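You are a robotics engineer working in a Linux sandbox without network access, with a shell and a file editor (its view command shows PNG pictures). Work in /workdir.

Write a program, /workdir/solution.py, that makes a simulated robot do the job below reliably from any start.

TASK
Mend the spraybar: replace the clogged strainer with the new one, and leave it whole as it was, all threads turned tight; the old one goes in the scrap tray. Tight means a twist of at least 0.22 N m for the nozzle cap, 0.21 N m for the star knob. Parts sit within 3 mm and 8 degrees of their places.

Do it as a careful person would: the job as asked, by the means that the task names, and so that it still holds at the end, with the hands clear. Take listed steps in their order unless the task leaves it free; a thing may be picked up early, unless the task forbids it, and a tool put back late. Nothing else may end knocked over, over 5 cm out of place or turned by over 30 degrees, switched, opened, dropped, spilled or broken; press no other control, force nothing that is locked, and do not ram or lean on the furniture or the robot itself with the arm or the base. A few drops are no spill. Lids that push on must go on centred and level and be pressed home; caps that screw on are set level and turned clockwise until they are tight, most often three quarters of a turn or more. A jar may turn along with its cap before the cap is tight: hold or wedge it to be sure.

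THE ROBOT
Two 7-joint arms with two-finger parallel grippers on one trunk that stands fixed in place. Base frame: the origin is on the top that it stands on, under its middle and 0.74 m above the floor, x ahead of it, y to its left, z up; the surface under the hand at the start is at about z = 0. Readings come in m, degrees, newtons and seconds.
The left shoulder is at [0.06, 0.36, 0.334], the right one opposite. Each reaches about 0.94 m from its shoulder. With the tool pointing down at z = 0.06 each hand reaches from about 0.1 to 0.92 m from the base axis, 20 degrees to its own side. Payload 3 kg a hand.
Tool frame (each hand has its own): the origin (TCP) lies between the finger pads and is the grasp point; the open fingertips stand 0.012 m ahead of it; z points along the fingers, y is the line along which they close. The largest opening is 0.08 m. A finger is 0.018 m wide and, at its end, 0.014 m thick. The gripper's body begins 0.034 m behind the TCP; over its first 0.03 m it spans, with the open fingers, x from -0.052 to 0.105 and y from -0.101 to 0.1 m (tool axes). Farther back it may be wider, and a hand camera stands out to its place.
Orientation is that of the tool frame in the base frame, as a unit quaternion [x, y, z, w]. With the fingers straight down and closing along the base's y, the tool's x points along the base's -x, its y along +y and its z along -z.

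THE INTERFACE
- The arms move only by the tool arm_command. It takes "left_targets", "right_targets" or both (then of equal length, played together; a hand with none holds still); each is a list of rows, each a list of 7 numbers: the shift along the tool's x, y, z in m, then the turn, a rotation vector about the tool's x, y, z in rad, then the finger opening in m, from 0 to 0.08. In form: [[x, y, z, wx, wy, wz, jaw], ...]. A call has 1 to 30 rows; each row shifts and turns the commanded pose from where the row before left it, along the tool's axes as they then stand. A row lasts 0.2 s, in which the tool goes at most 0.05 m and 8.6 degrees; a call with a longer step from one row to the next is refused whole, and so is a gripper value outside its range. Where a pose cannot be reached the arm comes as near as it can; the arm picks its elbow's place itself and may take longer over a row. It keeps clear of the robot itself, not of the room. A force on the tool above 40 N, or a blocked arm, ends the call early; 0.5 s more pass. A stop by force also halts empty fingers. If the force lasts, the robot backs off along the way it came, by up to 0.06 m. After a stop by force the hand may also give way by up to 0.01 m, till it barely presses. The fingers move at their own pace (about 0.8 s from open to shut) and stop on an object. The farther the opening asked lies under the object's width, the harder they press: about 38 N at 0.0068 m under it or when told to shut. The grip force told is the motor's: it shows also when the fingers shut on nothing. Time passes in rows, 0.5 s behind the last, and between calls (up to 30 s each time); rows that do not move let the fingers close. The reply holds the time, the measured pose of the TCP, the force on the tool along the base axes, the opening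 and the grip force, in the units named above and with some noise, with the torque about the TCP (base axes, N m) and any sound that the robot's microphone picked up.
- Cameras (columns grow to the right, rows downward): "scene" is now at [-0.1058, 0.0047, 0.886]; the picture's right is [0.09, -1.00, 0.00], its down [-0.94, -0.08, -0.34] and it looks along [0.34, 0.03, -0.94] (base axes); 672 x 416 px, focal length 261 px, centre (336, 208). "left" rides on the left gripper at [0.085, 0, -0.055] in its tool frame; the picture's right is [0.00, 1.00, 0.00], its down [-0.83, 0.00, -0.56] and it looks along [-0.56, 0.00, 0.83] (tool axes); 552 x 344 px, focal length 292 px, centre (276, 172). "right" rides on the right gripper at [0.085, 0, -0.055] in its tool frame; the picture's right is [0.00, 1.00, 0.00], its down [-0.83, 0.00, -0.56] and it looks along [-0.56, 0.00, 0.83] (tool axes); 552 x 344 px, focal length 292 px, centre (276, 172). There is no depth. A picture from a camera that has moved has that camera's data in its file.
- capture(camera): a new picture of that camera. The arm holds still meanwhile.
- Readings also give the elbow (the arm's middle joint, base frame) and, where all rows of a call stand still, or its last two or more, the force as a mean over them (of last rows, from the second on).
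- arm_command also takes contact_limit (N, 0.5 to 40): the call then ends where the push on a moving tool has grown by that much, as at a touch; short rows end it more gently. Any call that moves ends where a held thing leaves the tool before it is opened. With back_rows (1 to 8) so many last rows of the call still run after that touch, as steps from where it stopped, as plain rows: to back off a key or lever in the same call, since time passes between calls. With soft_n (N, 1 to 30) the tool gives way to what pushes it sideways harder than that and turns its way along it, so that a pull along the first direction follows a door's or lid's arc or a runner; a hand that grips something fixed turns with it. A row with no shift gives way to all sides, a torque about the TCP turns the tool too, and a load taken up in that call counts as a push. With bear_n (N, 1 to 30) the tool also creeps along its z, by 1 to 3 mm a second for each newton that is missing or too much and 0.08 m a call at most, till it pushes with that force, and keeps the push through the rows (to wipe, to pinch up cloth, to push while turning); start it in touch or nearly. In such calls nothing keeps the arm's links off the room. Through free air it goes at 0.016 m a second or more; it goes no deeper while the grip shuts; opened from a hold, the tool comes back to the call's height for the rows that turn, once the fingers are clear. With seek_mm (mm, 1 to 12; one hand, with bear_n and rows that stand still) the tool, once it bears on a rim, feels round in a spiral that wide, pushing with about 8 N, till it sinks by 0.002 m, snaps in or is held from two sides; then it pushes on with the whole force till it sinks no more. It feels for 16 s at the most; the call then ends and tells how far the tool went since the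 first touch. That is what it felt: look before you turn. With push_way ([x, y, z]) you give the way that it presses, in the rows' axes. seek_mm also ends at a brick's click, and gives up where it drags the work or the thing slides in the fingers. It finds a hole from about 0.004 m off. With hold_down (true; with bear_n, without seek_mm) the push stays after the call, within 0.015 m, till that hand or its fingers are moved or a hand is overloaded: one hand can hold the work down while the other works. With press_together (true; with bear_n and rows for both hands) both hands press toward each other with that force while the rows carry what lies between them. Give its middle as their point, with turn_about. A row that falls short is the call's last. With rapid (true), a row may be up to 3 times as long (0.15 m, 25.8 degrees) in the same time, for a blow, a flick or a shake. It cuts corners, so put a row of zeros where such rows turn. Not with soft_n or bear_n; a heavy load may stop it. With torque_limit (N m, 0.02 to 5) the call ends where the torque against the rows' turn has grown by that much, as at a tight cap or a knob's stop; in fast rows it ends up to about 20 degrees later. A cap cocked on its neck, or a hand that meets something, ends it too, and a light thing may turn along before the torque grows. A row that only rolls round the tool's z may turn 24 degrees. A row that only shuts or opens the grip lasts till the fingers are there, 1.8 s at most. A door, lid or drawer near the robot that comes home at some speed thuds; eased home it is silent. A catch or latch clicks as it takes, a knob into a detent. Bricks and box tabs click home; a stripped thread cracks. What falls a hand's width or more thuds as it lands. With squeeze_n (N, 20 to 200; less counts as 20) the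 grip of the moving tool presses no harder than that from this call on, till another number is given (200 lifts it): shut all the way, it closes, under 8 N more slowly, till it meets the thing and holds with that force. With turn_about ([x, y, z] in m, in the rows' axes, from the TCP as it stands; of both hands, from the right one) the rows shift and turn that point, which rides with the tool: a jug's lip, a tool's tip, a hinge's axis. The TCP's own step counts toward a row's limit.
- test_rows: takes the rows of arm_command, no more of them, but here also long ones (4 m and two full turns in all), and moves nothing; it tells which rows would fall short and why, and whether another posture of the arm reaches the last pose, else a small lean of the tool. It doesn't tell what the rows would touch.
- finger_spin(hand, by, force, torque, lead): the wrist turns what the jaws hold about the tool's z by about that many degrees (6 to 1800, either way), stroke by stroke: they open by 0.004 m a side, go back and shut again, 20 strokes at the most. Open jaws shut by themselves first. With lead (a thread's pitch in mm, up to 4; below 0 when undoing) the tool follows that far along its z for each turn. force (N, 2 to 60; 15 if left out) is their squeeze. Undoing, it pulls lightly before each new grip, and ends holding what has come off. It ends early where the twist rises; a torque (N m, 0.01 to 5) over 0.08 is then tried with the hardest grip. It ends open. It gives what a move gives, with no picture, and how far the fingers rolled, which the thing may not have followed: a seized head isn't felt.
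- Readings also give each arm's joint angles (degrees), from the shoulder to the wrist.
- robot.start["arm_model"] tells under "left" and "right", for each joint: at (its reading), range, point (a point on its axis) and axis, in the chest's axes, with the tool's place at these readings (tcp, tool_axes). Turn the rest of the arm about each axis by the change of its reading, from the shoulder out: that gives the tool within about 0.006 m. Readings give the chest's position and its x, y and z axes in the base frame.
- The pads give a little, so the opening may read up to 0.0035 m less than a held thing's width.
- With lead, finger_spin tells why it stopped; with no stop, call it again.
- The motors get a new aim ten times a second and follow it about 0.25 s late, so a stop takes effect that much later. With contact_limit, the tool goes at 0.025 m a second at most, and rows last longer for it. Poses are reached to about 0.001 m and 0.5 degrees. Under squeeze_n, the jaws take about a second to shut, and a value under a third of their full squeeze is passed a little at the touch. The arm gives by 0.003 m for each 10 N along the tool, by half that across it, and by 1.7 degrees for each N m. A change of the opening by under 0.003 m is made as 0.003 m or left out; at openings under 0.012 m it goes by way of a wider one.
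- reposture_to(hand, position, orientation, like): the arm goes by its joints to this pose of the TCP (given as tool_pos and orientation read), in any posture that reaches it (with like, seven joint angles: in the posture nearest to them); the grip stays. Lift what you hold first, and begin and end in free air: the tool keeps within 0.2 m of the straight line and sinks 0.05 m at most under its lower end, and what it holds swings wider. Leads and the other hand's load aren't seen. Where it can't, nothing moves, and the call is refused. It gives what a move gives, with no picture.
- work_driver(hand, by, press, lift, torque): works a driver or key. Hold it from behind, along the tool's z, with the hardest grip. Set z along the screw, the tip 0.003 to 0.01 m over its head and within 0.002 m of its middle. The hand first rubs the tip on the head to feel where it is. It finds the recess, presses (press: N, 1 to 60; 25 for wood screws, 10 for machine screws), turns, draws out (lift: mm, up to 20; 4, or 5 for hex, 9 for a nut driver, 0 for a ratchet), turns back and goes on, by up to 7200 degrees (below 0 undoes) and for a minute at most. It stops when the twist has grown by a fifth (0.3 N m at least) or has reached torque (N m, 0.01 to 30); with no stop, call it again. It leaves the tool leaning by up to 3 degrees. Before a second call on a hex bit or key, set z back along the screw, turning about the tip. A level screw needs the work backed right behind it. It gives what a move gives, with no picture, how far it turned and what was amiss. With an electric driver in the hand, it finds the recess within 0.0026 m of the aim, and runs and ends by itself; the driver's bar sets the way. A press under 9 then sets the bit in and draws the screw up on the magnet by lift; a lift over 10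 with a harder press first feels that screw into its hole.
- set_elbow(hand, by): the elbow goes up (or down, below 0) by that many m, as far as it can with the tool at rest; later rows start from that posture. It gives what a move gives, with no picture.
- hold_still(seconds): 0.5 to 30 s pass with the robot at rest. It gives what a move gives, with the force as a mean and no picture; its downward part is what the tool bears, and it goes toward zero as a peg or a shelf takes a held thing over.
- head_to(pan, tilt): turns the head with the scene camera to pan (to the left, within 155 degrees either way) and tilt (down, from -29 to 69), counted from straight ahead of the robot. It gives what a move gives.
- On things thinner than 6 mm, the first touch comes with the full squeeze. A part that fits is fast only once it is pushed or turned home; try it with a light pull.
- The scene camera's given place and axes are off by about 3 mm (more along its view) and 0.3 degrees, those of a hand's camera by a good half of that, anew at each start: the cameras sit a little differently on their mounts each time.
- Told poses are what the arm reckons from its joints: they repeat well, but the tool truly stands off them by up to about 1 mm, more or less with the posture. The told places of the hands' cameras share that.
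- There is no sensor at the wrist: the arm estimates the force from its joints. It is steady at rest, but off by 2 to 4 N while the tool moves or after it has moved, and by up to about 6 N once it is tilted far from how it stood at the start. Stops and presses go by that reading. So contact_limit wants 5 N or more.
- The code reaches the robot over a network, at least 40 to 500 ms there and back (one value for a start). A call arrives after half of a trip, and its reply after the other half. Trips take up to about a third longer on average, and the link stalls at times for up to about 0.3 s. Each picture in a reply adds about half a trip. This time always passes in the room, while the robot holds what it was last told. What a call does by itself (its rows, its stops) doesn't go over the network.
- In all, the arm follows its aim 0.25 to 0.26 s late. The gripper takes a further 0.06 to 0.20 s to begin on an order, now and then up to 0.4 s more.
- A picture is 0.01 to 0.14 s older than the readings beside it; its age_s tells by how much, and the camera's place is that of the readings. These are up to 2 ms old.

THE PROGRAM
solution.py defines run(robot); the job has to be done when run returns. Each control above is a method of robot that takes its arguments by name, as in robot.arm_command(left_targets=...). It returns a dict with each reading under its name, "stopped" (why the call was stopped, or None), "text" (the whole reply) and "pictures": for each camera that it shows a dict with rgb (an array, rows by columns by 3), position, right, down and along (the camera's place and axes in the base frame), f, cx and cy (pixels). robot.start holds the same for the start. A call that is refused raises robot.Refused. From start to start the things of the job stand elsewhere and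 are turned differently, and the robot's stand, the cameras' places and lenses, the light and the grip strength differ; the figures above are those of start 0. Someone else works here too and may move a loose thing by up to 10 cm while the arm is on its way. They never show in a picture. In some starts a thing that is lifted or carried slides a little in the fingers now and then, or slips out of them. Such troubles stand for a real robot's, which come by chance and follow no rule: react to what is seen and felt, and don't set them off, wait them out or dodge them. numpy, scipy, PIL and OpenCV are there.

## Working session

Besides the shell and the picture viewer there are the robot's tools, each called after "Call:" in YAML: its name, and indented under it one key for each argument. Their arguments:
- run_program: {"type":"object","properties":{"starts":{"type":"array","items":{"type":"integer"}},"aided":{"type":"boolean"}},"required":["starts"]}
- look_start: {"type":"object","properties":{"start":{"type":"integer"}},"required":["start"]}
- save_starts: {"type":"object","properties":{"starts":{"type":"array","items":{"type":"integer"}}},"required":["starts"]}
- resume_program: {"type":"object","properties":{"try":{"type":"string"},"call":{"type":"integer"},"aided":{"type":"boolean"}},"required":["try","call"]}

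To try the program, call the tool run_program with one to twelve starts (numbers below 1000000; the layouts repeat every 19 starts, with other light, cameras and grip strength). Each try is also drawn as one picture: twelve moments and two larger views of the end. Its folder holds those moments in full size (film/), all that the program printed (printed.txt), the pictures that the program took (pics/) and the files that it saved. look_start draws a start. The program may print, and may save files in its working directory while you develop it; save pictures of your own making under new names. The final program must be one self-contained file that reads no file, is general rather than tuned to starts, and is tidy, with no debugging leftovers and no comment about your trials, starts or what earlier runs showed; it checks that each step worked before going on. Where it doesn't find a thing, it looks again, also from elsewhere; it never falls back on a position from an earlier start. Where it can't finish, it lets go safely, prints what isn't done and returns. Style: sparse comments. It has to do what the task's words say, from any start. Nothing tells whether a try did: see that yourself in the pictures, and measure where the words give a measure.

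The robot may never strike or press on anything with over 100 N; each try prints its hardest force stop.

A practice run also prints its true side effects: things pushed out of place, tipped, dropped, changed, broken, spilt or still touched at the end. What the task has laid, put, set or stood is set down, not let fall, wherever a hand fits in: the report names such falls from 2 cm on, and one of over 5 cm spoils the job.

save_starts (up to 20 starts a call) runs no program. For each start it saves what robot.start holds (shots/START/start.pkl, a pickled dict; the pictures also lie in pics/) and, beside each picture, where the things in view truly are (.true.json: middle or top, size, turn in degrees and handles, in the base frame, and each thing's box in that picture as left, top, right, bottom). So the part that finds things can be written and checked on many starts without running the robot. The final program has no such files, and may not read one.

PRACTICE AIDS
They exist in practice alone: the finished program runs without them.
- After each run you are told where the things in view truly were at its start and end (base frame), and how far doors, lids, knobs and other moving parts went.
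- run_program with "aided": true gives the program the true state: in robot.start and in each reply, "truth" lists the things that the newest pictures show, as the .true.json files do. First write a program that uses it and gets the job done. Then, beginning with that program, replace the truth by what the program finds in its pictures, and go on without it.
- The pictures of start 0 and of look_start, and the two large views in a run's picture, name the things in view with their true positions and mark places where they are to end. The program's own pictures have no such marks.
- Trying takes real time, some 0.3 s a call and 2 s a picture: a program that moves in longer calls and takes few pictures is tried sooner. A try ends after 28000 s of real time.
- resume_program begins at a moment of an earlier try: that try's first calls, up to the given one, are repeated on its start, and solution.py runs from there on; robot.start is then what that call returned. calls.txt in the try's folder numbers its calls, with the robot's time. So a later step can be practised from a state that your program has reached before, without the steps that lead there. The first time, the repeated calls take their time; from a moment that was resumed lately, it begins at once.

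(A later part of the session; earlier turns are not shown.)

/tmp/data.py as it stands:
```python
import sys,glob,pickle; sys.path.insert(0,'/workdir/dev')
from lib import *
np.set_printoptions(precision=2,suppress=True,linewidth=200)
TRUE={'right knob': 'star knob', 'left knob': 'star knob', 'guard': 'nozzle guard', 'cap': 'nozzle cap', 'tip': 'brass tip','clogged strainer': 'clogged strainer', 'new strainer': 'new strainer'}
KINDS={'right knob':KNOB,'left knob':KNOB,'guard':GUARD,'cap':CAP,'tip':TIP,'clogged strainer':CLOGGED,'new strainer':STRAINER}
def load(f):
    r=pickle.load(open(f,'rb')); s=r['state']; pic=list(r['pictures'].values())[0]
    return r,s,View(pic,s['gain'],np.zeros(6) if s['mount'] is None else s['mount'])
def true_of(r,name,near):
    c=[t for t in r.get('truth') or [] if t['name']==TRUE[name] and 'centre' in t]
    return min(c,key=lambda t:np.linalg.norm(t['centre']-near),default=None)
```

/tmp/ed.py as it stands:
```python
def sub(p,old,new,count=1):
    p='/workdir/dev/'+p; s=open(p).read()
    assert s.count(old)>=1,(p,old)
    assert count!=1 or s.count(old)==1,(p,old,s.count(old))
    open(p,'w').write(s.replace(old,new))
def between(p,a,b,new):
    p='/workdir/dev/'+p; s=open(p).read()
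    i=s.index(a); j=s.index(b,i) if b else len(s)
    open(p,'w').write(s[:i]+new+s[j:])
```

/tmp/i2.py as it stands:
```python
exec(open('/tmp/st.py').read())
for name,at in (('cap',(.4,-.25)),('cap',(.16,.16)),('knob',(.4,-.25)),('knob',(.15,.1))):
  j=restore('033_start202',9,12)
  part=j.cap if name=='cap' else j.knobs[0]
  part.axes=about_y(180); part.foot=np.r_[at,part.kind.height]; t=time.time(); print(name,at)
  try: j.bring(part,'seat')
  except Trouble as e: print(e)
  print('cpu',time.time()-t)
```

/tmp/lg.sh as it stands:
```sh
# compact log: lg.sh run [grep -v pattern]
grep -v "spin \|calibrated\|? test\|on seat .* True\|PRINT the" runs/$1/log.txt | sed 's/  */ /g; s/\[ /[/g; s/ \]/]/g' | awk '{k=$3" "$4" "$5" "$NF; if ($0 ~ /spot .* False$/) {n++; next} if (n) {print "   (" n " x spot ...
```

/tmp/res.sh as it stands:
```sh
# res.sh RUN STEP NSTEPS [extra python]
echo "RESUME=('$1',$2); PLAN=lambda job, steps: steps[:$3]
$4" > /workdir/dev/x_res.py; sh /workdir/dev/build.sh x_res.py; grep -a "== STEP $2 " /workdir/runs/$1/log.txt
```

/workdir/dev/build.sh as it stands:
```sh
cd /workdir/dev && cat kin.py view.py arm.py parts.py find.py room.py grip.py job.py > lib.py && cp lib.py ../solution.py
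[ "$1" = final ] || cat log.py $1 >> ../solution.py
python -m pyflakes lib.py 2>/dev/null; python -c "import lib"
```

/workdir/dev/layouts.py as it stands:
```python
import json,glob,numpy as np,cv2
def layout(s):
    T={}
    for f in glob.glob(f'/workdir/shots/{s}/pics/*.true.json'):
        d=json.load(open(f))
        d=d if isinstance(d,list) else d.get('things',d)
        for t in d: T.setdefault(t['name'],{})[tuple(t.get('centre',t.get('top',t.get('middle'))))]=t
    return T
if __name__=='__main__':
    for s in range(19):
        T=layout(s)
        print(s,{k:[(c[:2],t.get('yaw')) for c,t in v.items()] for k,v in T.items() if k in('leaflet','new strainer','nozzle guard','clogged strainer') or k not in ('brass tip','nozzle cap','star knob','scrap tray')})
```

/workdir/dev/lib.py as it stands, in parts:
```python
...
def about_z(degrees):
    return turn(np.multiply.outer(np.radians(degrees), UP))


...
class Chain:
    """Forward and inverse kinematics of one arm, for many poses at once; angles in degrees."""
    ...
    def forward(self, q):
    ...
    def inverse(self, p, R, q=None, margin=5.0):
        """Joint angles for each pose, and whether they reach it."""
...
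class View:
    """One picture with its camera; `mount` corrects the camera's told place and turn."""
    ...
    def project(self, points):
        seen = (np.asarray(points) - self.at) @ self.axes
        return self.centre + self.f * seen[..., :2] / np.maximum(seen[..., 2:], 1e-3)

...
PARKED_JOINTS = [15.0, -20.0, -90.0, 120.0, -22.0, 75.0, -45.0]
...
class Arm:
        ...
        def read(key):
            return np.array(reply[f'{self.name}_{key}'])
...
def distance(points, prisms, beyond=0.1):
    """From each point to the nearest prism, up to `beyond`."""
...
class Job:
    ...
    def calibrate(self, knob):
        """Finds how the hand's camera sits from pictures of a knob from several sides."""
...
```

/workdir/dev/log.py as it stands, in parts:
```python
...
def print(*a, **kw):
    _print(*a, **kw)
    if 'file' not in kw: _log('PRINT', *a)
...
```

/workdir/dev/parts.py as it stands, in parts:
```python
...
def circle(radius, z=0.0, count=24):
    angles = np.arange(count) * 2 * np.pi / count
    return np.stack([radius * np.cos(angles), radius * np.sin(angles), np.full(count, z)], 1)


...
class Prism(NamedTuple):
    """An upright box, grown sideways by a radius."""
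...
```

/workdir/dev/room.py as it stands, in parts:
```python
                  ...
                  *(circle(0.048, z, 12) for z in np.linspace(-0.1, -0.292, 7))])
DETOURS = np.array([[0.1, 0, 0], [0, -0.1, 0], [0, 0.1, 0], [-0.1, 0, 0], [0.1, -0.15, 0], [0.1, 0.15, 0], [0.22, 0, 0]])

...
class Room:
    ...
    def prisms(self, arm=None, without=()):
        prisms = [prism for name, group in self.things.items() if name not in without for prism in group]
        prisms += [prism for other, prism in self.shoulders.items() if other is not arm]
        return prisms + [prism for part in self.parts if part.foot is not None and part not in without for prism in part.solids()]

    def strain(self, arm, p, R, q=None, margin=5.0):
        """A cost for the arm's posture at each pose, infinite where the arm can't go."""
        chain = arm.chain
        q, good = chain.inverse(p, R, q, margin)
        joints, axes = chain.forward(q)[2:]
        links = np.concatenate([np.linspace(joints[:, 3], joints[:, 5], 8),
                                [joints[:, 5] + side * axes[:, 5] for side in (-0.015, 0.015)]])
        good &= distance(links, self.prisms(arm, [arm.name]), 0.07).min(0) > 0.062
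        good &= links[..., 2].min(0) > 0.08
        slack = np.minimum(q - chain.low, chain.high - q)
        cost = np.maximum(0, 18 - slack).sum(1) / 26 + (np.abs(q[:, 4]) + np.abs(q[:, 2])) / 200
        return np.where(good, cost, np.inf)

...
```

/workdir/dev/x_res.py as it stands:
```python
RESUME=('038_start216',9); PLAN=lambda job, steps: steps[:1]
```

```bash
cd /workdir && sh /tmp/lg.sh 039_start216 170; sh /tmp/lg.sh 038_start214 170 | sed -n '/STEP 7/,/STEP 8/p'; python - <<'EOF'
import pickle,glob
last=None
for f in sorted(glob.glob('/workdir/runs/038_start214/s*.pkl')):
    r=pickle.load(open(f,'rb'))
    b=[t.get('centre') for t in r.get('truth',[]) if t['name']=='strainer block']
    if b and b!=last: print(f[-24:],b); last=b
EOF
```

```text
[302 838] == STEP 9 fit the cap
[304 842] hover cap ('r [0.323 0.037 0.058] yaw -152 tilt -0 roll -0', 'jaw 0.046', '', '')
[305 842] spot cap True [0.323 0.035 0.03] err [0.1 -0.1 0.] lean 180/180
[307 844] hover cap ('r [0.326 0.037 0.056] yaw -157 tilt -27 roll -0', 'jaw 0.046', '', 'relay')
[308 844] spot cap True [0.321 0.034 0.03] err [2.3 0.7 0.2] lean 180/180
[325 860] hold cap r [0.426 0.256 0.039] yaw 144 tilt 56 roll -0 op 0.0336 dz -28.2 err [0. 0.7 3.9] lean 97/97
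[331 864] ! move lower ['the right forearm leant on something, up to 21 N', 'stopped in row 6 (right hand): the arm was blocked; the commanded pose is now the measured']
[332 866] ! move let_go ['the right forearm leant on something, up to 9 N']
[333 867] ! withdraw set_down ['the right forearm leant on something, up to 5 N']
[334 868] spot cap True [0.416 0.266 0.017] err [-1. 1.1 -0.] lean 90/90
[337 878] hover cap ('r [0.431 0.255 0.056] yaw -36 tilt 25 roll 0', 'jaw 0.046', '', 'relay')
[338 878] spot cap True [0.415 0.266 0.017] err [-0.6 0.9 0.2] lean 90/90
[347 886] hold cap r [0.43 0.255 0.034] yaw -36 tilt 25 roll 0 op 0.0333 dz -10.4 err [-1.6 0.9 3.1] lean 90/90
[356 896] ! go park ['stopped in row 1 (right hand): the held thing left the tool; the commanded pose is now the']
[360 900] spot cap True [0.385 0.293 0.] err [0.1 0.4 0.] lean 0/0
[360 900] spot block True [0.251 0.389 0.] err [-1.1 1.2 0.] lean 0/0
[363 904] hover cap ('r [0.385 0.292 0.059] yaw 179 tilt 0 roll -0', 'jaw 0.046', '', '')
[364 904] spot cap True [0.385 0.292 -0.] err [-0.3 0.8 0.4] lean 0/0
[372 913] hold cap r [0.259 0.145 0.14] yaw 180 tilt -0 roll -0 op 0.0333 dz 1.3 err [-0.2 -0.2 1.3] lean 0/0
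[389 1107] tight cap True
[394 1114] cpu 7 s
[255 931] == STEP 7 fit the new strainer
[263 953] hover new strainer ('r [0.188 0.305 0.071] yaw 123 tilt -15 roll 12', 'jaw 0.031', 'TIGHT', 'relay')
[264 953] spot new strainer True [0.183 0.313 0.] err [-0.3 1.2 0.] lean 0/0
[273 961] hold new strainer r [0.188 0.306 0.051] yaw 123 tilt -15 roll 12 op 0.0202 dz 0.9 err [-1. -0.1 0.2] lean 0/4
[282 972] hold new strainer r [0.286 0.246 0.054] yaw -144 tilt -15 roll 12 op 0.0202 dz 1.1 err [0.7 -0.2 -0.1] lean 0/4
[291 982] spot new strainer True [0.281 0.239 0.] err [-0.8 0.1 0.] lean 0/0
[293 984] hover new strainer ('r [0.281 0.238 0.072] yaw -147 tilt 0 roll 0', 'jaw 0.033', '', '')
[294 984] spot new strainer True [0.281 0.239 0.] err [-0.5 0.4 0.] lean 0/0
[305 996] hold new strainer r [0.208 0.094 0.126] yaw -180 tilt 0 roll -0 op 0.0202 dz 0.7 err [0.1 0. 0.7] lean 0/0
[314 1007] == STEP 8 fit the tip
start214/s013_survey.pkl [[0.196, 0.373, 0.015]]
```

```bash
cd /workdir && export OMP_NUM_THREADS=1 && cat /tmp/st.py | head -30; ls runs/039_start216/film; python - <<'EOF'
exec(open('/tmp/data.py').read())
import pickle
start=pickle.load(open(glob.glob('shots/*/start.pkl')[0],'rb'))
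st=pickle.load(open('runs/039_start216/step9.st','rb'))
ch=Chain(start,'right')
np.set_printoptions(precision=3)
for f in ('s325_look_at_hold','s334_set_down'):
    r,s,v=load(f'runs/039_start216/{f}.pkl')
    p,R,J,A=ch.forward(s['q']); print(s['q'],s['p'],p[0]); print(J[0]); print('ik',ch.inverse(s['p'],s['R'])[0])
    links=np.linspace(J[0,3],J[0,5],8)
    for k,g in st['things'].items(): print(k,distance(links,[Prism(*x) for x in g],.2))
    print([ (t['name'],t.get('centre')) for t in r['truth'] if 'leaf' in t['name']])
print(st['things']['leaflet'][0])
EOF
```

```text
import sys; sys.path.insert(0,'/workdir/dev')
from fake import *
def restore(run,k,layout_start):
    r=Fake(layout_start); j=Dry(r); r.job=j; j.robot=r; j.verbose=2; j.n=layout_start
    st=pickle.load(open(f'/workdir/runs/{run}/step{k}.st','rb')); arm={a.name:a for a in j.arms}
    for q,d in zip(j.room.parts,st['parts']): q.__dict__.update(d); q.finder=arm.get(d['finder'])
    j.room.things={k:[Prism(*p) for p in v] for k,v in st['things'].items()}
    j.bar,j.bar_axes,j.bare,j.arm=st['bar'],st['bar_axes'],st['bare'],arm[st['arm']]
    for a in j.arms: a.mount=np.zeros(6); a.posture(READY_JOINTS if a is j.arm else PARKED_JOINTS)
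    return j
def at_shot(j,f):
    r=pickle.load(open(f,'rb')); s=r['state']; name=list(r['pictures'])[0]; a=j.arms[name=='left']; j.arm=a
    for q in j.room.parts: q.foot,q.axes,q.mounted,q.seat=s['parts'][q.name]
    j.robot.put(name,s['p'],s['R'],s.get('q',a.chain.inverse(s['p'],s['R'])[0][0])); j.robot.state[name+'_opening']=j.robot.width=s['opening']; a.note(dict(j.robot.state)); a.told=a.p,a.R
    j.held=next((q for q in j.room.parts if q.name==s['held']),None); j.hold=s['hold'] and Hold(*s['hold']); a.jaw=0 if j.held else a.opening
    return r
00_0s.png
01_18s.png
02_32s.png
03_50s.png
04_248s.png
05_294s.png
06_436s.png
07_556s.png
08_702s.png
09_823s.png
10_913s.png
11_1114s.png
[ 81.4  69.7 -17.   60.5 -37.7  76.1 -53.9] [0.426 0.256 0.039] [0.426 0.255 0.039]
[[ 0.06  -0.36   0.334]
 [ 0.06  -0.36   0.334]
 [ 0.104 -0.067  0.444]
 [ 0.132 -0.044  0.37 ]
 [ 0.268  0.282  0.197]
 [ 0.268  0.282  0.197]
 [ 0.359  0.304  0.094]]
ik [[ 82.676  69.98  -19.191  60.738 -35.606  75.407 -54.484]]
mast [0.106 0.119 0.145 0.18  0.2   0.2   0.2   0.2  ]
right [0.2 0.2 0.2 0.2 0.2 0.2 0.2 0.2]
left [0.2   0.2   0.2   0.2   0.191 0.164 0.14  0.127]
bar [0.2   0.2   0.2   0.2   0.2   0.17  0.125 0.091]
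necks [0.2   0.2   0.2   0.2   0.199 0.176 0.146 0.126]
nozzles [0.2   0.2   0.2   0.2   0.193 0.152 0.12  0.103]
back [0.2 0.2 0.2 0.2 0.2 0.2 0.2 0.2]
leaflet [0.2 0.2 0.2 0.2 0.2 0.2 0.2 0.2]
[('leaflet', [0.583, 0.174, 0.133])]
[ 81.6  68.2 -17.   60.6 -37.9  78.1 -54.7] [0.426 0.257 0.059] [0.426 0.256 0.058]
[[ 0.06  -0.36   0.334]
 [ 0.06  -0.36   0.334]
 [ 0.103 -0.07   0.451]
 [ 0.131 -0.044  0.378]
 [ 0.267  0.286  0.214]
 [ 0.267  0.286  0.214]
 [ 0.359  0.306  0.112]]
ik [[ 82.677  68.484 -18.832  60.579 -36.259  77.662 -55.237]]
mast [0.105 0.117 0.144 0.18  0.2   0.2   0.2   0.2  ]
right [0.2 0.2 0.2 0.2 0.2 0.2 0.2 0.2]
left [0.2   0.2   0.2   0.2   0.189 0.165 0.145 0.13 ]
bar [0.2   0.2   0.2   0.2   0.2   0.181 0.138 0.108]
necks [0.2   0.2   0.2   0.2   0.2   0.19  0.162 0.143]
nozzles [0.2   0.2   0.2   0.2   0.2   0.165 0.135 0.12 ]
back [0.2 0.2 0.2 0.2 0.2 0.2 0.2 0.2]
leaflet [0.2 0.2 0.2 0.2 0.2 0.2 0.2 0.2]
[('leaflet', [0.583, 0.174, 0.133])]
(array([0.589, 0.173, 0.   ]), np.float64(0.022083333333333333), array([[ 0.2 , -0.98,  0.  ],
       [ 0.98,  0.2 ,  0.  ],
       [ 0.  ,  0.  ,  1.  ]]), (0.213, np.float64(0.1)), 0.0, 0.0)
```

View /workdir/runs/039_start216/film.png

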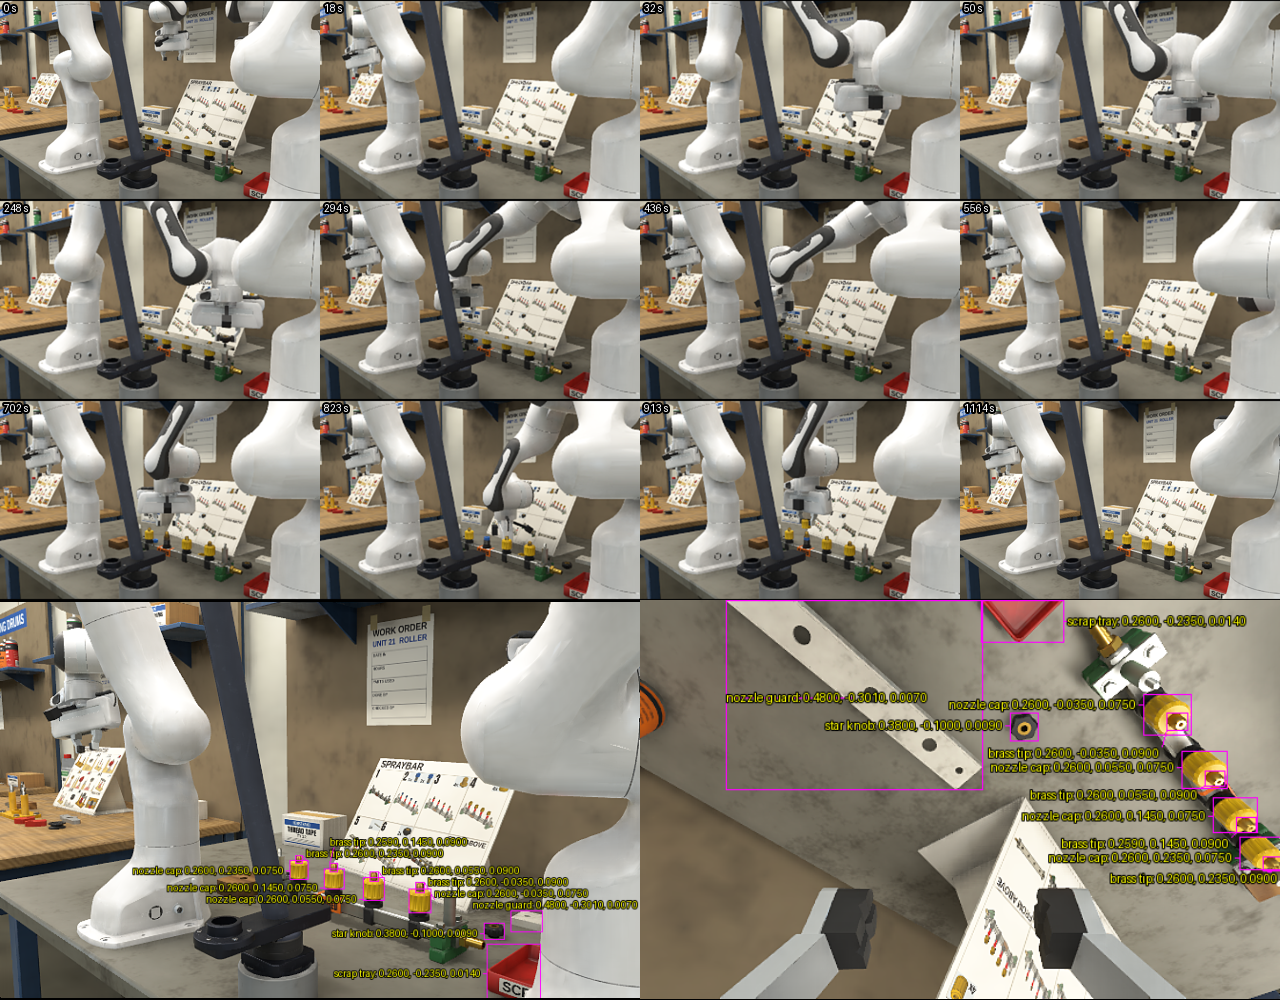

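```bash
cd /workdir && export OMP_NUM_THREADS=1 && python - <<'EOF'
exec(open('/tmp/data.py').read())
from PIL import Image
np.set_printoptions(precision=3)
start=pickle.load(open(sorted(glob.glob('shots/*/start.pkl'))[0],'rb'))
r,s,v=load('runs/039_start216/s325_look_at_hold.pkl')
ch=Chain(start,'right'); p,R,J,A=ch.forward(s['q']); print(A[0,5], 'stud - wrist', np.array([.26,.288,.106])-J[0,5], (np.array([.26,.288,.106+.015])-J[0,5])@A[0,5])
ims=[]
for f in sorted(glob.glob('shots/*/start.pkl'))[:2]:
    start=pickle.load(open(f,'rb')); pic=start['pictures']['scene']; v=View(pic); k=2
    im=cv2.resize(np.ascontiguousarray(pic['rgb']),None,fx=k,fy=k,interpolation=cv2.INTER_CUBIC)
    for name in ('left','right'):
        ch=Chain(start,name); p,R,J,A=ch.forward(start[name+'_joint angles']); print(name,A[0,5],A[0,3])
        for t in np.linspace(0,1,8):
            c=J[0,3]+(J[0,5]-J[0,3])*t; cv2.circle(im,tuple(map(int,v.project(c)*k)),3,(255,0,255),-1)
        for d in np.arange(-.14,.15,.02):
            cv2.circle(im,tuple(map(int,v.project(J[0,5]+d*A[0,5])*k)),3,(255,0,0) if d>0 else (0,0,255),-1)
    ims.append(im[100:640])
Image.fromarray(np.vstack(ims)).save('/tmp/a.png')
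EOF
```

```text
[-0.709 -0.215 -0.672] stud - wrist [-0.008  0.006 -0.091] 0.05535786276311609
left [0.453 0.892 0.001] [ 0.443  0.896 -0.018]
right [-0.002  1.    -0.   ] [-0.     1.     0.003]
left [0.084 0.996 0.001] [0.09  0.996 0.011]
right [-0.471  0.882 -0.   ] [-0.469  0.883  0.004]
```

View /tmp/a.png

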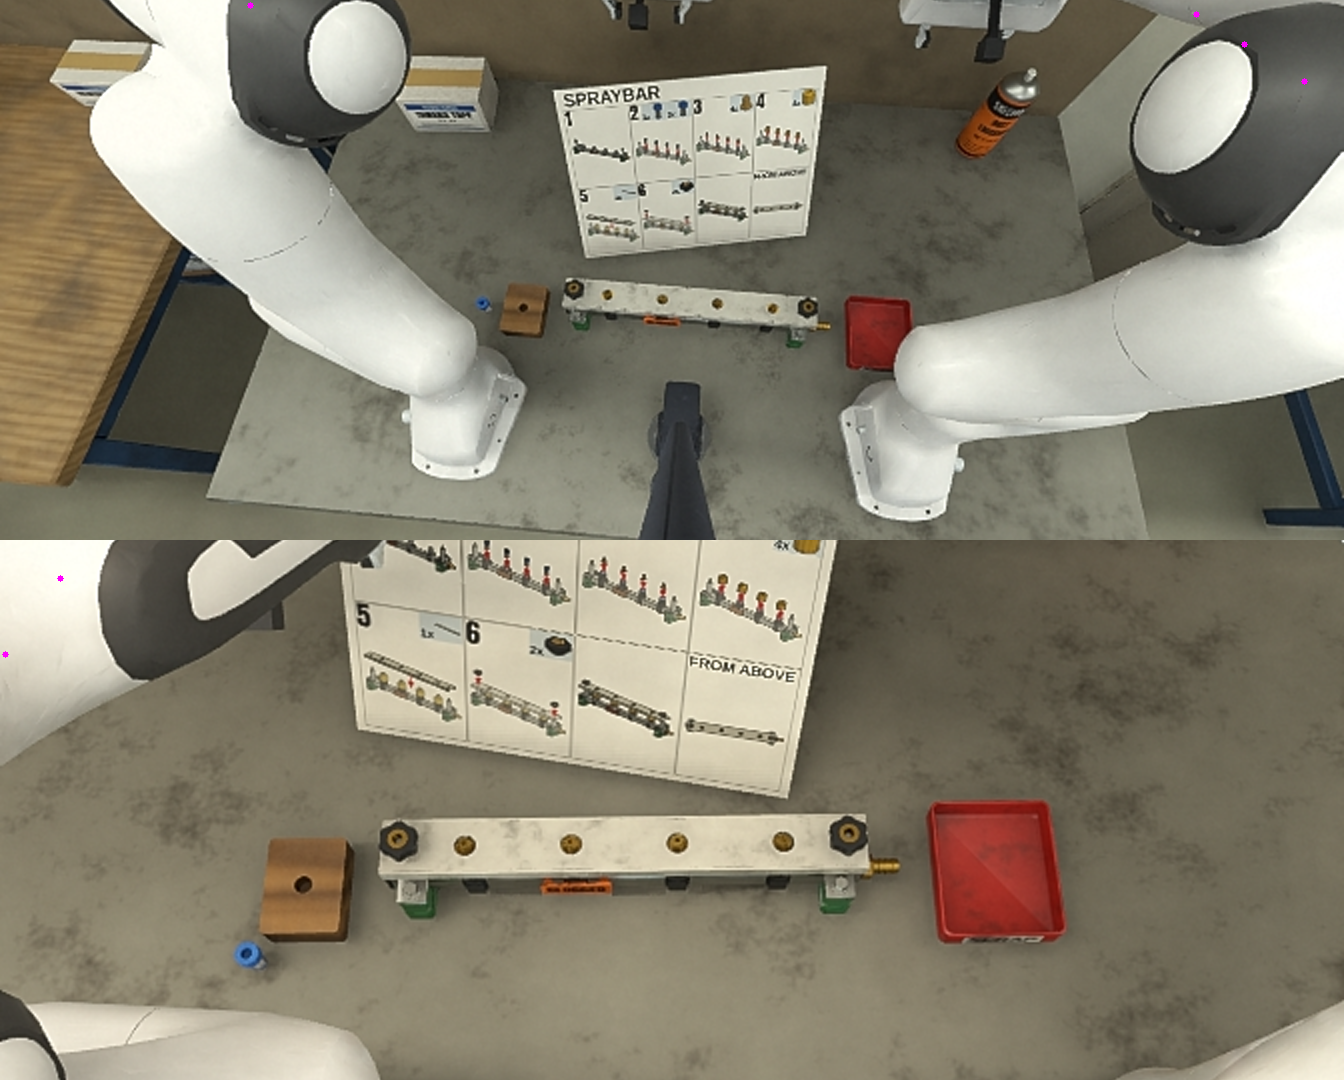

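```bash
cd /workdir && export OMP_NUM_THREADS=1 && (cd dev && python fake.py 1 0 1 2 3 4 5 6 7 8 9 10 11 12 13 14 15 16 17 18 > /tmp/dry0.txt 2>&1 &) ; sleep 3; python - <<'EOF'
exec(open('/tmp/ed.py').read())
sub('room.py',"""        links = np.concatenate([np.linspace(joints[:, 3], joints[:, 5], 8),
                                [joints[:, 5] + side * axes[:, 5] for side in (-0.015, 0.015)]])
""","""        forearm = np.linspace(joints[:, 3], joints[:, 5], 8)
        links = np.concatenate([forearm, forearm[-4:] - chain.side * FOREARM_PLATE[:, None, None] * axes[:, 5]])
""")
sub('room.py',"DETOURS = ","# How far the forearm's side plate stands out toward the other arm, on its way to the wrist.\nFOREARM_PLATE = np.array([0.035, 0.05, 0.06, 0.068])\nDETOURS = ")
EOF
sh dev/build.sh; cd dev; timeout 560 python fake.py 1 0 1 2 3 4 5 6 7 8 9 10 11 12 13 14 15 16 17 18 > /tmp/dry1.txt 2>&1; cut -c1-200 /tmp/dry0.txt | tail -25; echo; cut -c1-200 /tmp/dry1.txt | tail -25
```

```text
   take new strainer r [0.35  0.382 0.037] y90 t0 r0 q[ 69  75   0  41   0  64 -21]
   put  new strainer r [0.31  0.195 0.08 ] y-0 t0 r-0 q[ 66  32   0 114   0  34  66]
   rows 898 cpu 8 top {'right': 0.14, 'left ': 0.14, 'guard': 0.14, 'cap': 0.14, 'tip': 0.12, 'clogg': 0.14, 'new s': 0.16}
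layout 14
   take new strainer r [0.111 0.251 0.035] y115 t-35 r-0 q[ 44  49  41 126  21 -13 -69]
   put  new strainer r [0.327 0.283 0.029] y-155 t-35 r0 q[  59   77    7   37   13   94 -145]
   take new strainer r [0.32  0.28  0.032] y30 t0 r-0 q[68 49  0 91  0 40 38]
   put  new strainer r [0.21  0.045 0.081] y0 t0 r-0 q[ 70  12   0 150   0  18  70]
   rows 1109 cpu 16 top {'right': 0.14, 'left ': 0.14, 'guard': 0.18, 'cap': 0.14, 'tip': 0.12, 'clogg': 0.16, 'new s': 0.14}
layout 15
   take new strainer r [0.403 0.206 0.037] y-165 t-0 r-0 q[  59   44    0   99    0   37 -136]
   put  new strainer r [0.31  0.195 0.08 ] y-180 t-0 r-0 q[  66   32    0  114    0   34 -114]
   rows 902 cpu 8 top {'right': 0.14, 'left ': 0.14, 'guard': 0.14, 'cap': 0.14, 'tip': 0.12, 'clogg': 0.14, 'new s': 0.13}
layout 16
   take new strainer r [0.197 0.191 0.037] y-0 t-8 r-0 q[ 83  33  -6 123 -11  23  88]
   put  new strainer r [0.259 0.045 0.08 ] y-0 t-8 r-0 q[ 72  14  -9 148 -19  16  82]
   rows 952 cpu 8 top {'right': 0.14, 'left ': 0.14, 'guard': 0.17, 'cap': 0.14, 'tip': 0.12, 'clogg': 0.16, 'new s': 0.16}
layout 17
   take new strainer r [0.365 0.01  0.037] y15 t25 r0 q[ 42  30   5 124  14  49  20]
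   put  new strainer r [0.313 0.095 0.08 ] y-0 t25 r0 q[ 48  27   8 122  23  49  38]
   rows 957 cpu 7 top {'right': 0.14, 'left ': 0.14, 'guard': 0.25, 'cap': 0.14, 'tip': 0.12, 'clogg': 0.16, 'new s': 0.13}
layout 18
   take new strainer l [0.156 0.494 0.035] y60 t45 r0 q[-57  13   0 165   3  47   0]
   put  new strainer l [0.263 0.24  0.078] y-60 t45 r-0 q[ 42   8  -2 156 -16  60  -6]
   rows 1064 cpu 8 top {'right': 0.14, 'left ': 0.14, 'guard': 0.14, 'cap': 0.14, 'tip': 0.12, 'clogg': 0.14, 'new s': 0.16}

layout 13
   take new strainer r [0.35  0.382 0.037] y90 t0 r0 q[ 69  75   0  41   0  64 -21]
   put  new strainer r [0.31  0.195 0.08 ] y-0 t0 r-0 q[ 66  32   0 114   0  34  66]
   rows 891 cpu 8 top {'right': 0.14, 'left ': 0.14, 'guard': 0.14, 'cap': 0.14, 'tip': 0.12, 'clogg': 0.14, 'new s': 0.16}
layout 14
   take new strainer r [0.111 0.251 0.035] y115 t-35 r-0 q[ 44  49  41 126  21 -13 -69]
   put  new strainer r [0.327 0.283 0.029] y-155 t-35 r0 q[  59   77    7   37   13   94 -145]
   take new strainer r [0.32  0.28  0.032] y30 t0 r-0 q[68 49  0 91  0 40 38]
   put  new strainer r [0.21  0.045 0.081] y0 t0 r-0 q[ 70  12   0 150   0  18  70]
   rows 1129 cpu 17 top {'right': 0.14, 'left ': 0.14, 'guard': 0.18, 'cap': 0.14, 'tip': 0.12, 'clogg': 0.16, 'new s': 0.14}
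layout 15
   take new strainer r [0.403 0.206 0.037] y-165 t0 r0 q[  59   44    0   99    0   37 -136]
   put  new strainer r [0.31  0.195 0.08 ] y-180 t0 r0 q[  66   32    0  114    0   34 -114]
   rows 999 cpu 7 top {'right': 0.14, 'left ': 0.14, 'guard': 0.14, 'cap': 0.14, 'tip': 0.12, 'clogg': 0.14, 'new s': 0.13}
layout 16
   take new strainer r [0.197 0.191 0.037] y-0 t-8 r-0 q[ 83  33  -6 123 -11  23  88]
   put  new strainer r [0.259 0.045 0.08 ] y-0 t-8 r-0 q[ 72  14  -9 148 -19  16  82]
   rows 994 cpu 9 top {'right': 0.14, 'left ': 0.14, 'guard': 0.21, 'cap': 0.14, 'tip': 0.12, 'clogg': 0.16, 'new s': 0.16}
layout 17
   take new strainer r [0.365 0.01  0.037] y15 t25 r0 q[ 42  30   5 124  14  49  20]
   put  new strainer r [0.313 0.095 0.08 ] y-0 t25 r0 q[ 48  27   8 122  23  49  38]
   rows 956 cpu 7 top {'right': 0.14, 'left ': 0.14, 'guard': 0.25, 'cap': 0.14, 'tip': 0.12, 'clogg': 0.16, 'new s': 0.13}
layout 18
   TROUBLE the left knob is out of reach
   rows 64 cpu 1 top {'right': 0.14}
```

```bash
cd /workdir && export OMP_NUM_THREADS=1 && grep -B3 TROUBLE /tmp/dry1.txt | cut -c1-150; cat dev/layouts.py | cut -c1-200 | head -14; cat dev/fake.py | sed -n 1,80p | cut -c1-220
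```

```text
   put  new strainer r [0.313 0.095 0.08 ] y-0 t25 r0 q[ 48  27   8 122  23  49  38]
   rows 956 cpu 7 top {'right': 0.14, 'left ': 0.14, 'guard': 0.25, 'cap': 0.14, 'tip': 0.12, 'clogg': 0.16, 'new s': 0.13}
layout 18
   TROUBLE the left knob is out of reach
import json,glob,numpy as np,cv2
def layout(s):
    T={}
    for f in glob.glob(f'/workdir/shots/{s}/pics/*.true.json'):
        d=json.load(open(f))
        d=d if isinstance(d,list) else d.get('things',d)
        for t in d: T.setdefault(t['name'],{})[tuple(t.get('centre',t.get('top',t.get('middle'))))]=t
    return T
if __name__=='__main__':
    for s in range(19):
        T=layout(s)
        print(s,{k:[(c[:2],t.get('yaw')) for c,t in v.items()] for k,v in T.items() if k in('leaflet','new strainer','nozzle guard','clogged strainer') or k not in ('brass tip','nozzle cap','star knob
"""Kinematic dry run of the planner on the true layouts."""
import sys,pickle,time; sys.path.insert(0,'/workdir/dev')
from lib import *
import lib
from layouts import layout
np.set_printoptions(precision=3,suppress=True,linewidth=200)
EXTRA={9:(.317,.233),13:(.35,.382),18:(.153,.489)}
LY=0
class Fake:
    class Refused(Exception): pass
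    def __init__(s,n):
        s.start=pickle.load(open(f'/workdir/shots/{n}/start.pkl','rb')); s.state=dict(s.start); s.state['text']=''; s.state['stopped']=None
        s.ch={k:Chain(s.start,k) for k in('left','right')}; s.trace=[]; s.rows=0
    def put(s,h,p,R,q):
        s.state[h+'_tool_pos']=p; s.state[h+'_orientation']=Rotation.from_matrix(R).as_quat(); s.state[h+'_joint angles']=q
    def arm_command(s,**kw):
        h='left' if 'left_targets' in kw else 'right'; rows=kw[h+'_targets']
        p=np.array(s.state[h+'_tool_pos']); R=Rotation.from_quat(s.state[h+'_orientation']).as_matrix(); P=[];RR=[]
        for r in rows:
            assert np.linalg.norm(r[:3])<=.05 and np.linalg.norm(r[3:6])<=np.radians(8.6)
            p=p+R@r[:3]; R=R@turn(r[3:6]); P.append(p); RR.append(R); s.trace.append((h,p,s.job.held and s.job.held.name)); s.rows+=1
        q,ok=s.ch[h].inverse(np.array(P),np.array(RR),margin=1)
        if not ok.all(): print('     (fake: IK fails at',np.array(P)[~ok][0],')')
        s.put(h,p,R,q[-1]); jaw=rows[-1][6]
        s.state[h+'_opening']=jaw if jaw>0 else s.width; s.state['text']=''
        return dict(s.state)
    def test_rows(s,**kw): return dict(text='ok')
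    def reposture_to(s,hand,position,orientation,like):
        s.put(hand,np.array(position),Rotation.from_quat(orientation).as_matrix(),np.array(like)); return dict(s.state)
    def finger_spin(s,hand,by,**kw):
        r=dict(s.state); r['fingers rolled']=1080; r['text']='come off torque asked'; s.width=.032
        if by>0: s.state[hand+'_tool_pos']=r[hand+'_tool_pos']=np.array(r[hand+'_tool_pos'])-[0,0,.007]
        if by<0:
            r[hand+'_opening']=.032; r[hand+'_finger_force']=28; s.state[hand+'_tool_pos']=r[hand+'_tool_pos']=np.array(r[hand+'_tool_pos'])+[0,0,.009]
        return r
def pose(arm): return '%s %s y%.0f t%.0f r%.0f q%s'%(arm.name[0],arm.p.round(3),heading([arm.R[1,1],-arm.R[0,1]]),np.degrees(np.arcsin(arm.R[2,0])),np.degrees(np.arcsin(arm.R[2,1])),arm.q.round().astype(int))
class Dry(Job):
    verbose=True
    def survey(s):
        T=s.T; b=np.array(list(T['nozzle guard'])[0])*[1,1,0]; s.set_bar(b,about_z(90)); [k.assign(b+[0,x,0],s.bar_axes) for k,x in zip(s.knobs,STUDS)]
        s.arm=s.arms[1]; s.arm.posture(READY_JOINTS); s.arms[0].posture(PARKED_JOINTS)
        L=list(T['leaflet'].values())[0]; A=about_z(L['yaw']+180); s.room.add_leaflet(np.array(L['centre'])*[1,1,0]+.0965*A[:,1],A)
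        s.tray.foot=b+[0,-.335,0]; s.block.foot=b+[-.01,.29,0]
        for t in T.get('strainer block',{}).values(): s.block.foot=np.array(t['centre'])*[1,1,0]; s.block.axes=about_z(t['yaw']+90)
        c=s.strainer or (list(T['new strainer'])[0] if 'new strainer' in T else EXTRA.get(s.n,(b[0]-.07,b[1]+.2)))
        s.new.foot=np.array([c[0],c[1],0])
        if s.n==11 and not s.strainer: s.new.axes=about_z(LY)@about_y(82); s.new.foot=np.array(c)-.017*s.new.axes[:,2]
        s.bare=np.ones(BENCH.shape[:2],bool)
    def spot(s,*a,**k): return True
    def look_at_hold(s,*a): return False
    def spot_on_seat(s,part,view): part.foot=part.seat; return True
    def calibrate(s,knob): s.arm.mount=np.zeros(6)
    def find_clogged(s): s.view_of(s.bar+[0,0,.05],.3); return .045
    def hover(s,part,*a):
        s.robot.width=part.kind.width; return super().hover(part,*a)
    def grasped(s,part,*a):
        if s.verbose and (s.verbose>1 or part in(s.new,)): print('   take',part.name,pose(s.arm))
        super().grasped(part,*a)
    def let_go(s):
        if s.verbose and (s.verbose>1 or s.held in(s.new,)): print('   put ',s.held.name,pose(s.arm))
        part=s.held; super().let_go()
        if not part.kind.length:
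            sl=np.degrees(np.arcsin(min(1,part.axes[2,2]))); sl=min(part.kind.slopes,key=lambda x:abs(x-sl))
            if sl!=90 or part.axes[2,2]<.9999: part.axes=about_z(heading(part.axes[:,2]))@about_y(90-sl)
    def lower(s,*a): return max(0,super().lower(*a))
Arm.look=lambda s:True
lib.find_level=lambda v,p,f,m=0:(f,0)
def dry(n,verbose=1,strainer=None):
    r=Fake(n); j=Dry(r); r.job=j; j.robot=r; j.T=layout(24 if n==5 else n); j.n=n; j.verbose=verbose; j.strainer=strainer; t=time.time()
    print('layout',n)
    try:
        for name,f in j.steps(): f()
    except Trouble as e: print('   TROUBLE',e)
    z={}
    for h,p,w in r.trace:
        if w: z[w]=max(z.get(w,0),p[2])
    print('   rows',r.rows,'cpu %.0f'%(time.time()-t),'top',{k[:5]:round(float(v),2) for k,v in z.items()})
    return r,j
if __name__=='__main__':
    for n in sys.argv[2:]: dry(int(n),int(sys.argv[1]))
```

```bash
cd /workdir && export OMP_NUM_THREADS=1 && python - <<'EOF'
exec(open('/tmp/data.py').read())
np.set_printoptions(precision=3)
start=pickle.load(open('shots/18/start.pkl','rb'))
import os
for run in ('033_start208','026_start94','024_start18'):
    if not os.path.exists(f'runs/{run}/step2.st'): continue
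    st=pickle.load(open(f'runs/{run}/step2.st','rb'))
    for f in sorted(glob.glob(f'runs/{run}/s*calibrate.pkl'))[-4:]:
        r,s,v=load(f); name=list(r['pictures'])[0]
        if 'q' not in s: continue
        ch=Chain(start,name); p,R,J,A=ch.forward(s['q'])
        fore=np.linspace(J[0,3],J[0,5],8); plate=fore[-4:]-ch.side*FOREARM_PLATE[:,None]*A[0,5]
        o=Chain(start,'left'); sh=Prism(o.shoulder,0.41,about_z(-o.side*PARKED_JOINTS[0]),(0,.075),.072,bottom=.255)
        print(run,name,s['p'],'shoulder',distance(fore,[sh],.2).min().round(3),distance(plate,[sh],.2),'base',distance(plate,[Prism(*x) for x in st['things']['left']],.2),plate[-1])
EOF
```

```text
033_start208 right [0.258 0.388 0.174] shoulder 0.124 [0.13  0.09  0.068 0.057] base [0.176 0.126 0.085 0.057] [0.179 0.309 0.38 ]
033_start208 right [0.261 0.39  0.137] shoulder 0.127 [0.131 0.093 0.072 0.06 ] base [0.176 0.127 0.087 0.06 ] [0.183 0.309 0.344]
033_start208 right [0.261 0.386 0.137] shoulder 0.141 [0.157 0.117 0.092 0.076] base [0.199 0.15  0.109 0.078] [0.196 0.295 0.344]
033_start208 right [0.258 0.388 0.138] shoulder 0.132 [0.143 0.104 0.08  0.066] base [0.187 0.138 0.097 0.067] [0.187 0.302 0.345]
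```

```bash
cd /workdir && export OMP_NUM_THREADS=1 && python - <<'EOF'
exec(open('/tmp/ed.py').read())
between('room.py',"        forearm = np.linspace","        slack = ","""        forearm = np.linspace(joints[:, 3], joints[:, 5], 8)
        links = np.concatenate([forearm, [joints[:, 5] + side * axes[:, 5] for side in (-0.015, 0.015)]])
        plate = forearm[-4:] - chain.side * FOREARM_PLATE[:, None, None] * axes[:, 5]
        for points, without in ((links, [arm.name]), (plate, ROBOT)):
            good &= (distance(points, self.prisms(arm, without), 0.07).min(0) > 0.062) & (points[..., 2].min(0) > 0.08)
""")
sub('room.py',"if other is not arm]","if other is not arm and 'shoulders' not in without]")
sub('room.py',"DETOURS = ","ROBOT = ('mast', 'left', 'right', 'shoulders')\nDETOURS = ")
EOF
sh dev/build.sh; cd dev; (python fake.py 1 0 1 2 3 4 5 6 7 8 9 > /tmp/dry1.txt 2>&1 & python fake.py 1 10 11 12 13 14 15 16 17 18 > /tmp/dry2.txt 2>&1; wait); cat /tmp/dry2.txt >> /tmp/dry1.txt; diff <(sed 's/cpu [0-9]*//; s/-0 /0 /g' /tmp/dry0.txt) <(sed 's/cpu [0-9]*//; s/-0 /0 /g' /tmp/dry1.txt) | cut -c1-170
```

```text
(no output)
```

```bash
cd /workdir && export OMP_NUM_THREADS=1 && python /tmp/i2.py 2>&1 | cut -c1-150 | tail -30; sh /tmp/res.sh 038_start216 9 1
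```

```text
   put  cap r [ 0.445 -0.305  0.015] y-160 t0 r0 q[   8   21    0  155    0    4 -192]
   take cap r [ 0.444 -0.306  0.015] y20 t-15 r-0 q[ -8  26  15 161   8 -21 -23]
   put  cap r [ 0.481 -0.499  0.017] y-130 t56 r0 q[-68  37  33 138  76  39  17]
   take cap r [ 0.48  -0.5    0.023] y-25 t-0 r-0 q[-18  23   0 146   0  11   7]
cpu 20.18258261680603
knob (0.4, -0.25)
   take right knob l [ 0.398 -0.251  0.018] y30 t-15 r0 q[ 70  53  -7  87 -13  43 105]
   put  right knob l [ 0.36  -0.199  0.016] y-120 t56 r0 q[ 81  70 -12  61 -27  92 -38]
   take right knob l [ 0.367 -0.187  0.018] y-120 t25 r0 q[ 72  48  -7  93 -18  55 -42]
   put  right knob l [0.405 0.32  0.013] y0 t25 r-0 q[  5  22   1 146   3  37   3]
   take right knob r [0.404 0.32  0.013] y0 t-27 r0 q[ 78  62 -15  76 -21  36  88]
   put  right knob r [ 0.46  -0.4    0.012] y-120 t53 r0 q[-57  33  33 145  83  36  11]
   take right knob r [ 0.46  -0.4    0.012] y-30 t0 r0 q[ -6  23   0 152   0   5  24]
   put  right knob r [ 0.46 -0.32  0.01] y30 t-0 r0 q[  6  23   0 152   0   5 -24]
   take right knob l [ 0.46 -0.32  0.01] y30 t-0 r-0 q[60 75  0 45  0 60 90]
cpu 14.23883843421936
knob (0.15, 0.1)
   take right knob r [0.149 0.1   0.016] y-10 t-15 r-0 q[ 98  28 -17 139 -26  16 118]
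   put  right knob r [ 0.482 -0.378  0.015] y-130 t55 r0 q[-69  43  48 143  99  24   0]
   take right knob r [ 0.49  -0.368  0.017] y-130 t45 r0 q[-80  59  49 154 -15 -15  98]
   put  right knob r [ 0.47  -0.368  0.012] y-130 t45 r0 q[-82  60  49 156 -13 -17  93]
     (fake: IK fails at [ 0.469 -0.369  0.055] )
   take right knob r [ 0.468 -0.37   0.013] y-130 t8 r-0 q[-20  24  17 153  10  -2 115]
   put  right knob r [ 0.467 -0.378  0.013] y-10 t8 r0 q[ -4  23   1 147   2  18   5]
   take right knob r [ 0.465 -0.377  0.013] y-10 t-15 r0 q[  7  27  -9 158  -4 -19  14]
   put  right knob r [ 0.481 -0.498  0.012] y-130 t53 r0 q[-68  37  34 138  76  34  18]
   take right knob r [ 0.48  -0.5    0.013] y-25 t0 r0 q[-18  25   0 145   0  10   7]
   put  right knob r [ 0.36 -0.22  0.01] y5 t0 r0 q[ 25  19   0 164   0  -3  20]
   take right knob l [ 0.36 -0.22  0.01] y35 t-0 r-0 q[ 63  46   0 101   0  33  98]
cpu 17.679830312728882
[302  838] == STEP 9 fit the cap
```

Call:
resume_program:
  try: "038_start216"
  call: 302
  aided: true

```text
start 216: the program ran to its end; ended at 1014 s after 114 calls; force stops 0; side effects: none; picture: runs/040_start216/film.png
truly, at the start (base frame, m): brass tip middle [0.26, 0.235, 0.09], turned -90.0 degrees; new strainer middle [0.333, 0.275, 0.017], turned -50.0 degrees; brass tip middle [0.26, 0.145, 0.09], turned -90.0 degrees; brass tip middle [0.26, 0.055, 0.09], turned -90.0 degrees; brass tip middle [0.26, -0.035, 0.09], turned -90.0 degrees; nozzle guard middle [0.26, 0.1, 0.089], turned -90.0 degrees; nozzle cap middle [0.26, 0.235, 0.075], turned -90.0 degrees; nozzle cap middle [0.26, 0.145, 0.075], turned -90.0 degrees; nozzle cap middle [0.26, 0.055, 0.075], turned -90.0 degrees; nozzle cap middle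 [0.26, -0.035, 0.075], turned -90.0 degrees; star knob middle [0.26, 0.288, 0.105], turned -90.0 degrees; star knob middle [0.26, -0.088, 0.105], turned -90.0 degrees; leaflet middle [0.583, 0.174, 0.133], turned -102.0 degrees; thread tape box middle [0.69, 0.62, 0.045], turned -86.0 degrees
truly, at the end (base frame, m): brass tip middle [0.26, 0.235, 0.09], turned -90.0 degrees; new strainer middle [0.26, 0.145, 0.066], turned -34.0 degrees; brass tip middle [0.26, 0.146, 0.09], turned -44.0 degrees; brass tip middle [0.26, 0.055, 0.09], turned -90.0 degrees; brass tip middle [0.26, -0.035, 0.09], turned -90.0 degrees; nozzle guard middle [0.48, -0.301, 0.007], turned -90.0 degrees; nozzle cap middle [0.26, 0.235, 0.075], turned -90.0 degrees; nozzle cap middle [0.37, 0.334, 0.017], turned -118.0 degrees; nozzle cap middle [0.26, 0.055, 0.075], turned -90.0 degrees; nozzle cap middle [0.26, -0.035, 0.075], turned -90.0 degrees; star knob middle [0.38, -0.1, 0.009], turned 60.0 degrees; scrap tray middle [0.26, -0.235, 0.014], turned -90.0 degrees
Stopped: could not grip the cap. Not done: fit the cap
```

```bash
cd /workdir && export OMP_NUM_THREADS=1 && sh /tmp/lg.sh 040_start216 170; sh /tmp/res.sh 032_start14 11 2
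```

```text
[302 838] == STEP 9 fit the cap
[304 842] hover cap ('r [0.323 0.037 0.058] yaw -152 tilt -0 roll -0', 'jaw 0.046', '', '')
[305 842] spot cap True [0.323 0.035 0.03] err [0.2 0.2 0.] lean 180/180
[308 850] hover cap ('r [0.326 0.038 0.054] yaw 32 tilt 45 roll 0', 'jaw 0.046', '', 'relay')
[309 850] spot cap True [0.323 0.035 0.03] err [0.2 0.4 0.4] lean 180/180
[325 858] ! go park ['the right forearm leant on something, up to 16 N', 'stopped in row 16 (right hand): the arm was blocked (forearm on something outside); the co']
[330 876] hold cap r [0.451 0.221 0.041] yaw 2 tilt -35 roll 0 op 0.0333 dz -26.9 err [-0.7 0.1 0.3] lean 100/101
[339 886] spot cap True [0.438 0.218 0.017] err [-4.9 0.1 -0.] lean 90/90
[341 888] hover cap ('r [0.453 0.219 0.056] yaw 2 tilt -8 roll -0', 'jaw 0.046', '', 'relay')
[342 888] spot cap True [0.436 0.218 0.017] err [-2.7 0.3 -0.] lean 90/90
[351 896] hold cap r [0.451 0.219 0.035] yaw 2 tilt -8 roll -0 op 0.0331 dz -20.2 err [-3.1 -0.8 1.9] lean 90/90
[360 901] hold cap r [0.372 0.333 0.039] yaw -28 tilt -8 roll -0 op 0.0331 dz -21.3 err [-2.9 1.5 1.] lean 90/90
[369 911] spot cap True [0.359 0.34 0.016] err [-2.5 1.2 1.] lean 90/90
[371 917] hover cap ('r [0.375 0.331 0.055] yaw 151 tilt -27 roll 0', 'jaw 0.046', '', 'relay')
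[372 917] spot cap True [0.378 0.33 0.017] err [5. -3.4 -0.] lean 90/90
[374 924] hover cap ('r [0.363 0.338 0.056] yaw -28 tilt -8 roll 0', 'jaw 0.046', '', 'relay')
[375 924] spot cap True [0.359 0.34 0.017] err [-2.5 0.7 -0.] lean 90/90
[377 931] hover cap ('r [0.376 0.331 0.056] yaw 153 tilt -27 roll -0', 'jaw 0.046', '', 'relay')
[378 931] spot cap True [0.378 0.33 0.017] err [4.9 -3.2 -0.] lean 90/90
[380 938] hover cap ('r [0.363 0.338 0.057] yaw -29 tilt -8 roll 0', 'jaw 0.046', '', 'relay')
[381 938] spot cap True [0.359 0.34 0.017] err [-2.2 0.9 -0.] lean 90/90
[383 945] hover cap ('r [0.375 0.332 0.056] yaw 153 tilt -27 roll 0', 'jaw 0.046', '', 'relay')
[384 945] spot cap True [0.378 0.33 0.017] err [5. -3. -0.] lean 90/90
[387 953] hover cap ('r [0.363 0.338 0.057] yaw -27 tilt -8 roll 0', 'jaw 0.046', '', 'relay')
[388 953] spot cap True [0.359 0.34 0.017] err [-2.2 0.9 -0.] lean 90/90
[390 960] hover cap ('r [0.374 0.331 0.056] yaw 152 tilt -27 roll -0', 'jaw 0.046', '', 'relay')
[391 960] spot cap True [0.378 0.33 0.017] err [5. -3.1 -0.] lean 90/90
[393 966] hover cap ('r [0.363 0.338 0.057] yaw -29 tilt -8 roll 0', 'jaw 0.046', '', 'relay')
[394 966] spot cap True [0.359 0.34 0.017] err [-2.7 0.9 -0.] lean 90/90
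[396 973] hover cap ('r [0.375 0.331 0.055] yaw 152 tilt -27 roll -0', 'jaw 0.046', '', 'relay')
[397 973] spot cap True [0.366 0.336 0.03] err [3.8 -2.5 2.] lean 180/90
[399 975] hover cap ('r [0.37 0.336 0.056] yaw 171 tilt -27 roll -0', 'jaw 0.046', '', 'relay')
[400 975] spot cap True [0.379 0.33 0.017] err [4.4 -2.2 -0.] lean 90/90
[403 983] hover cap ('r [0.363 0.337 0.056] yaw -26 tilt -8 roll -0', 'jaw 0.046', '', 'relay')
[404 983] spot cap True [0.359 0.34 0.017] err [-2.3 1. -0.] lean 90/90
[406 990] hover cap ('r [0.374 0.331 0.056] yaw 151 tilt -27 roll 0', 'jaw 0.046', '', 'relay')
[407 990] spot cap True [0.378 0.33 0.017] err [5.3 -2.8 -0.] lean 90/90
[409 997] hover cap ('r [0.363 0.337 0.057] yaw -28 tilt -8 roll 0', 'jaw 0.046', '', 'relay')
[410 997] spot cap True [0.359 0.34 0.017] err [-2.2 0.9 -0.] lean 90/90
[412 1004] hover cap ('r [0.374 0.331 0.056] yaw 152 tilt -27 roll 0', 'jaw 0.046', '', 'relay')
[413 1004] spot cap True [0.379 0.33 0.017] err [4.4 -2.9 -0.] lean 90/90
[413 1004] PRINT Stopped: could not grip the cap. Not done: fit the cap
[416 1014] cpu 9 s
[507 1110] == STEP 11 fit the left knob
```

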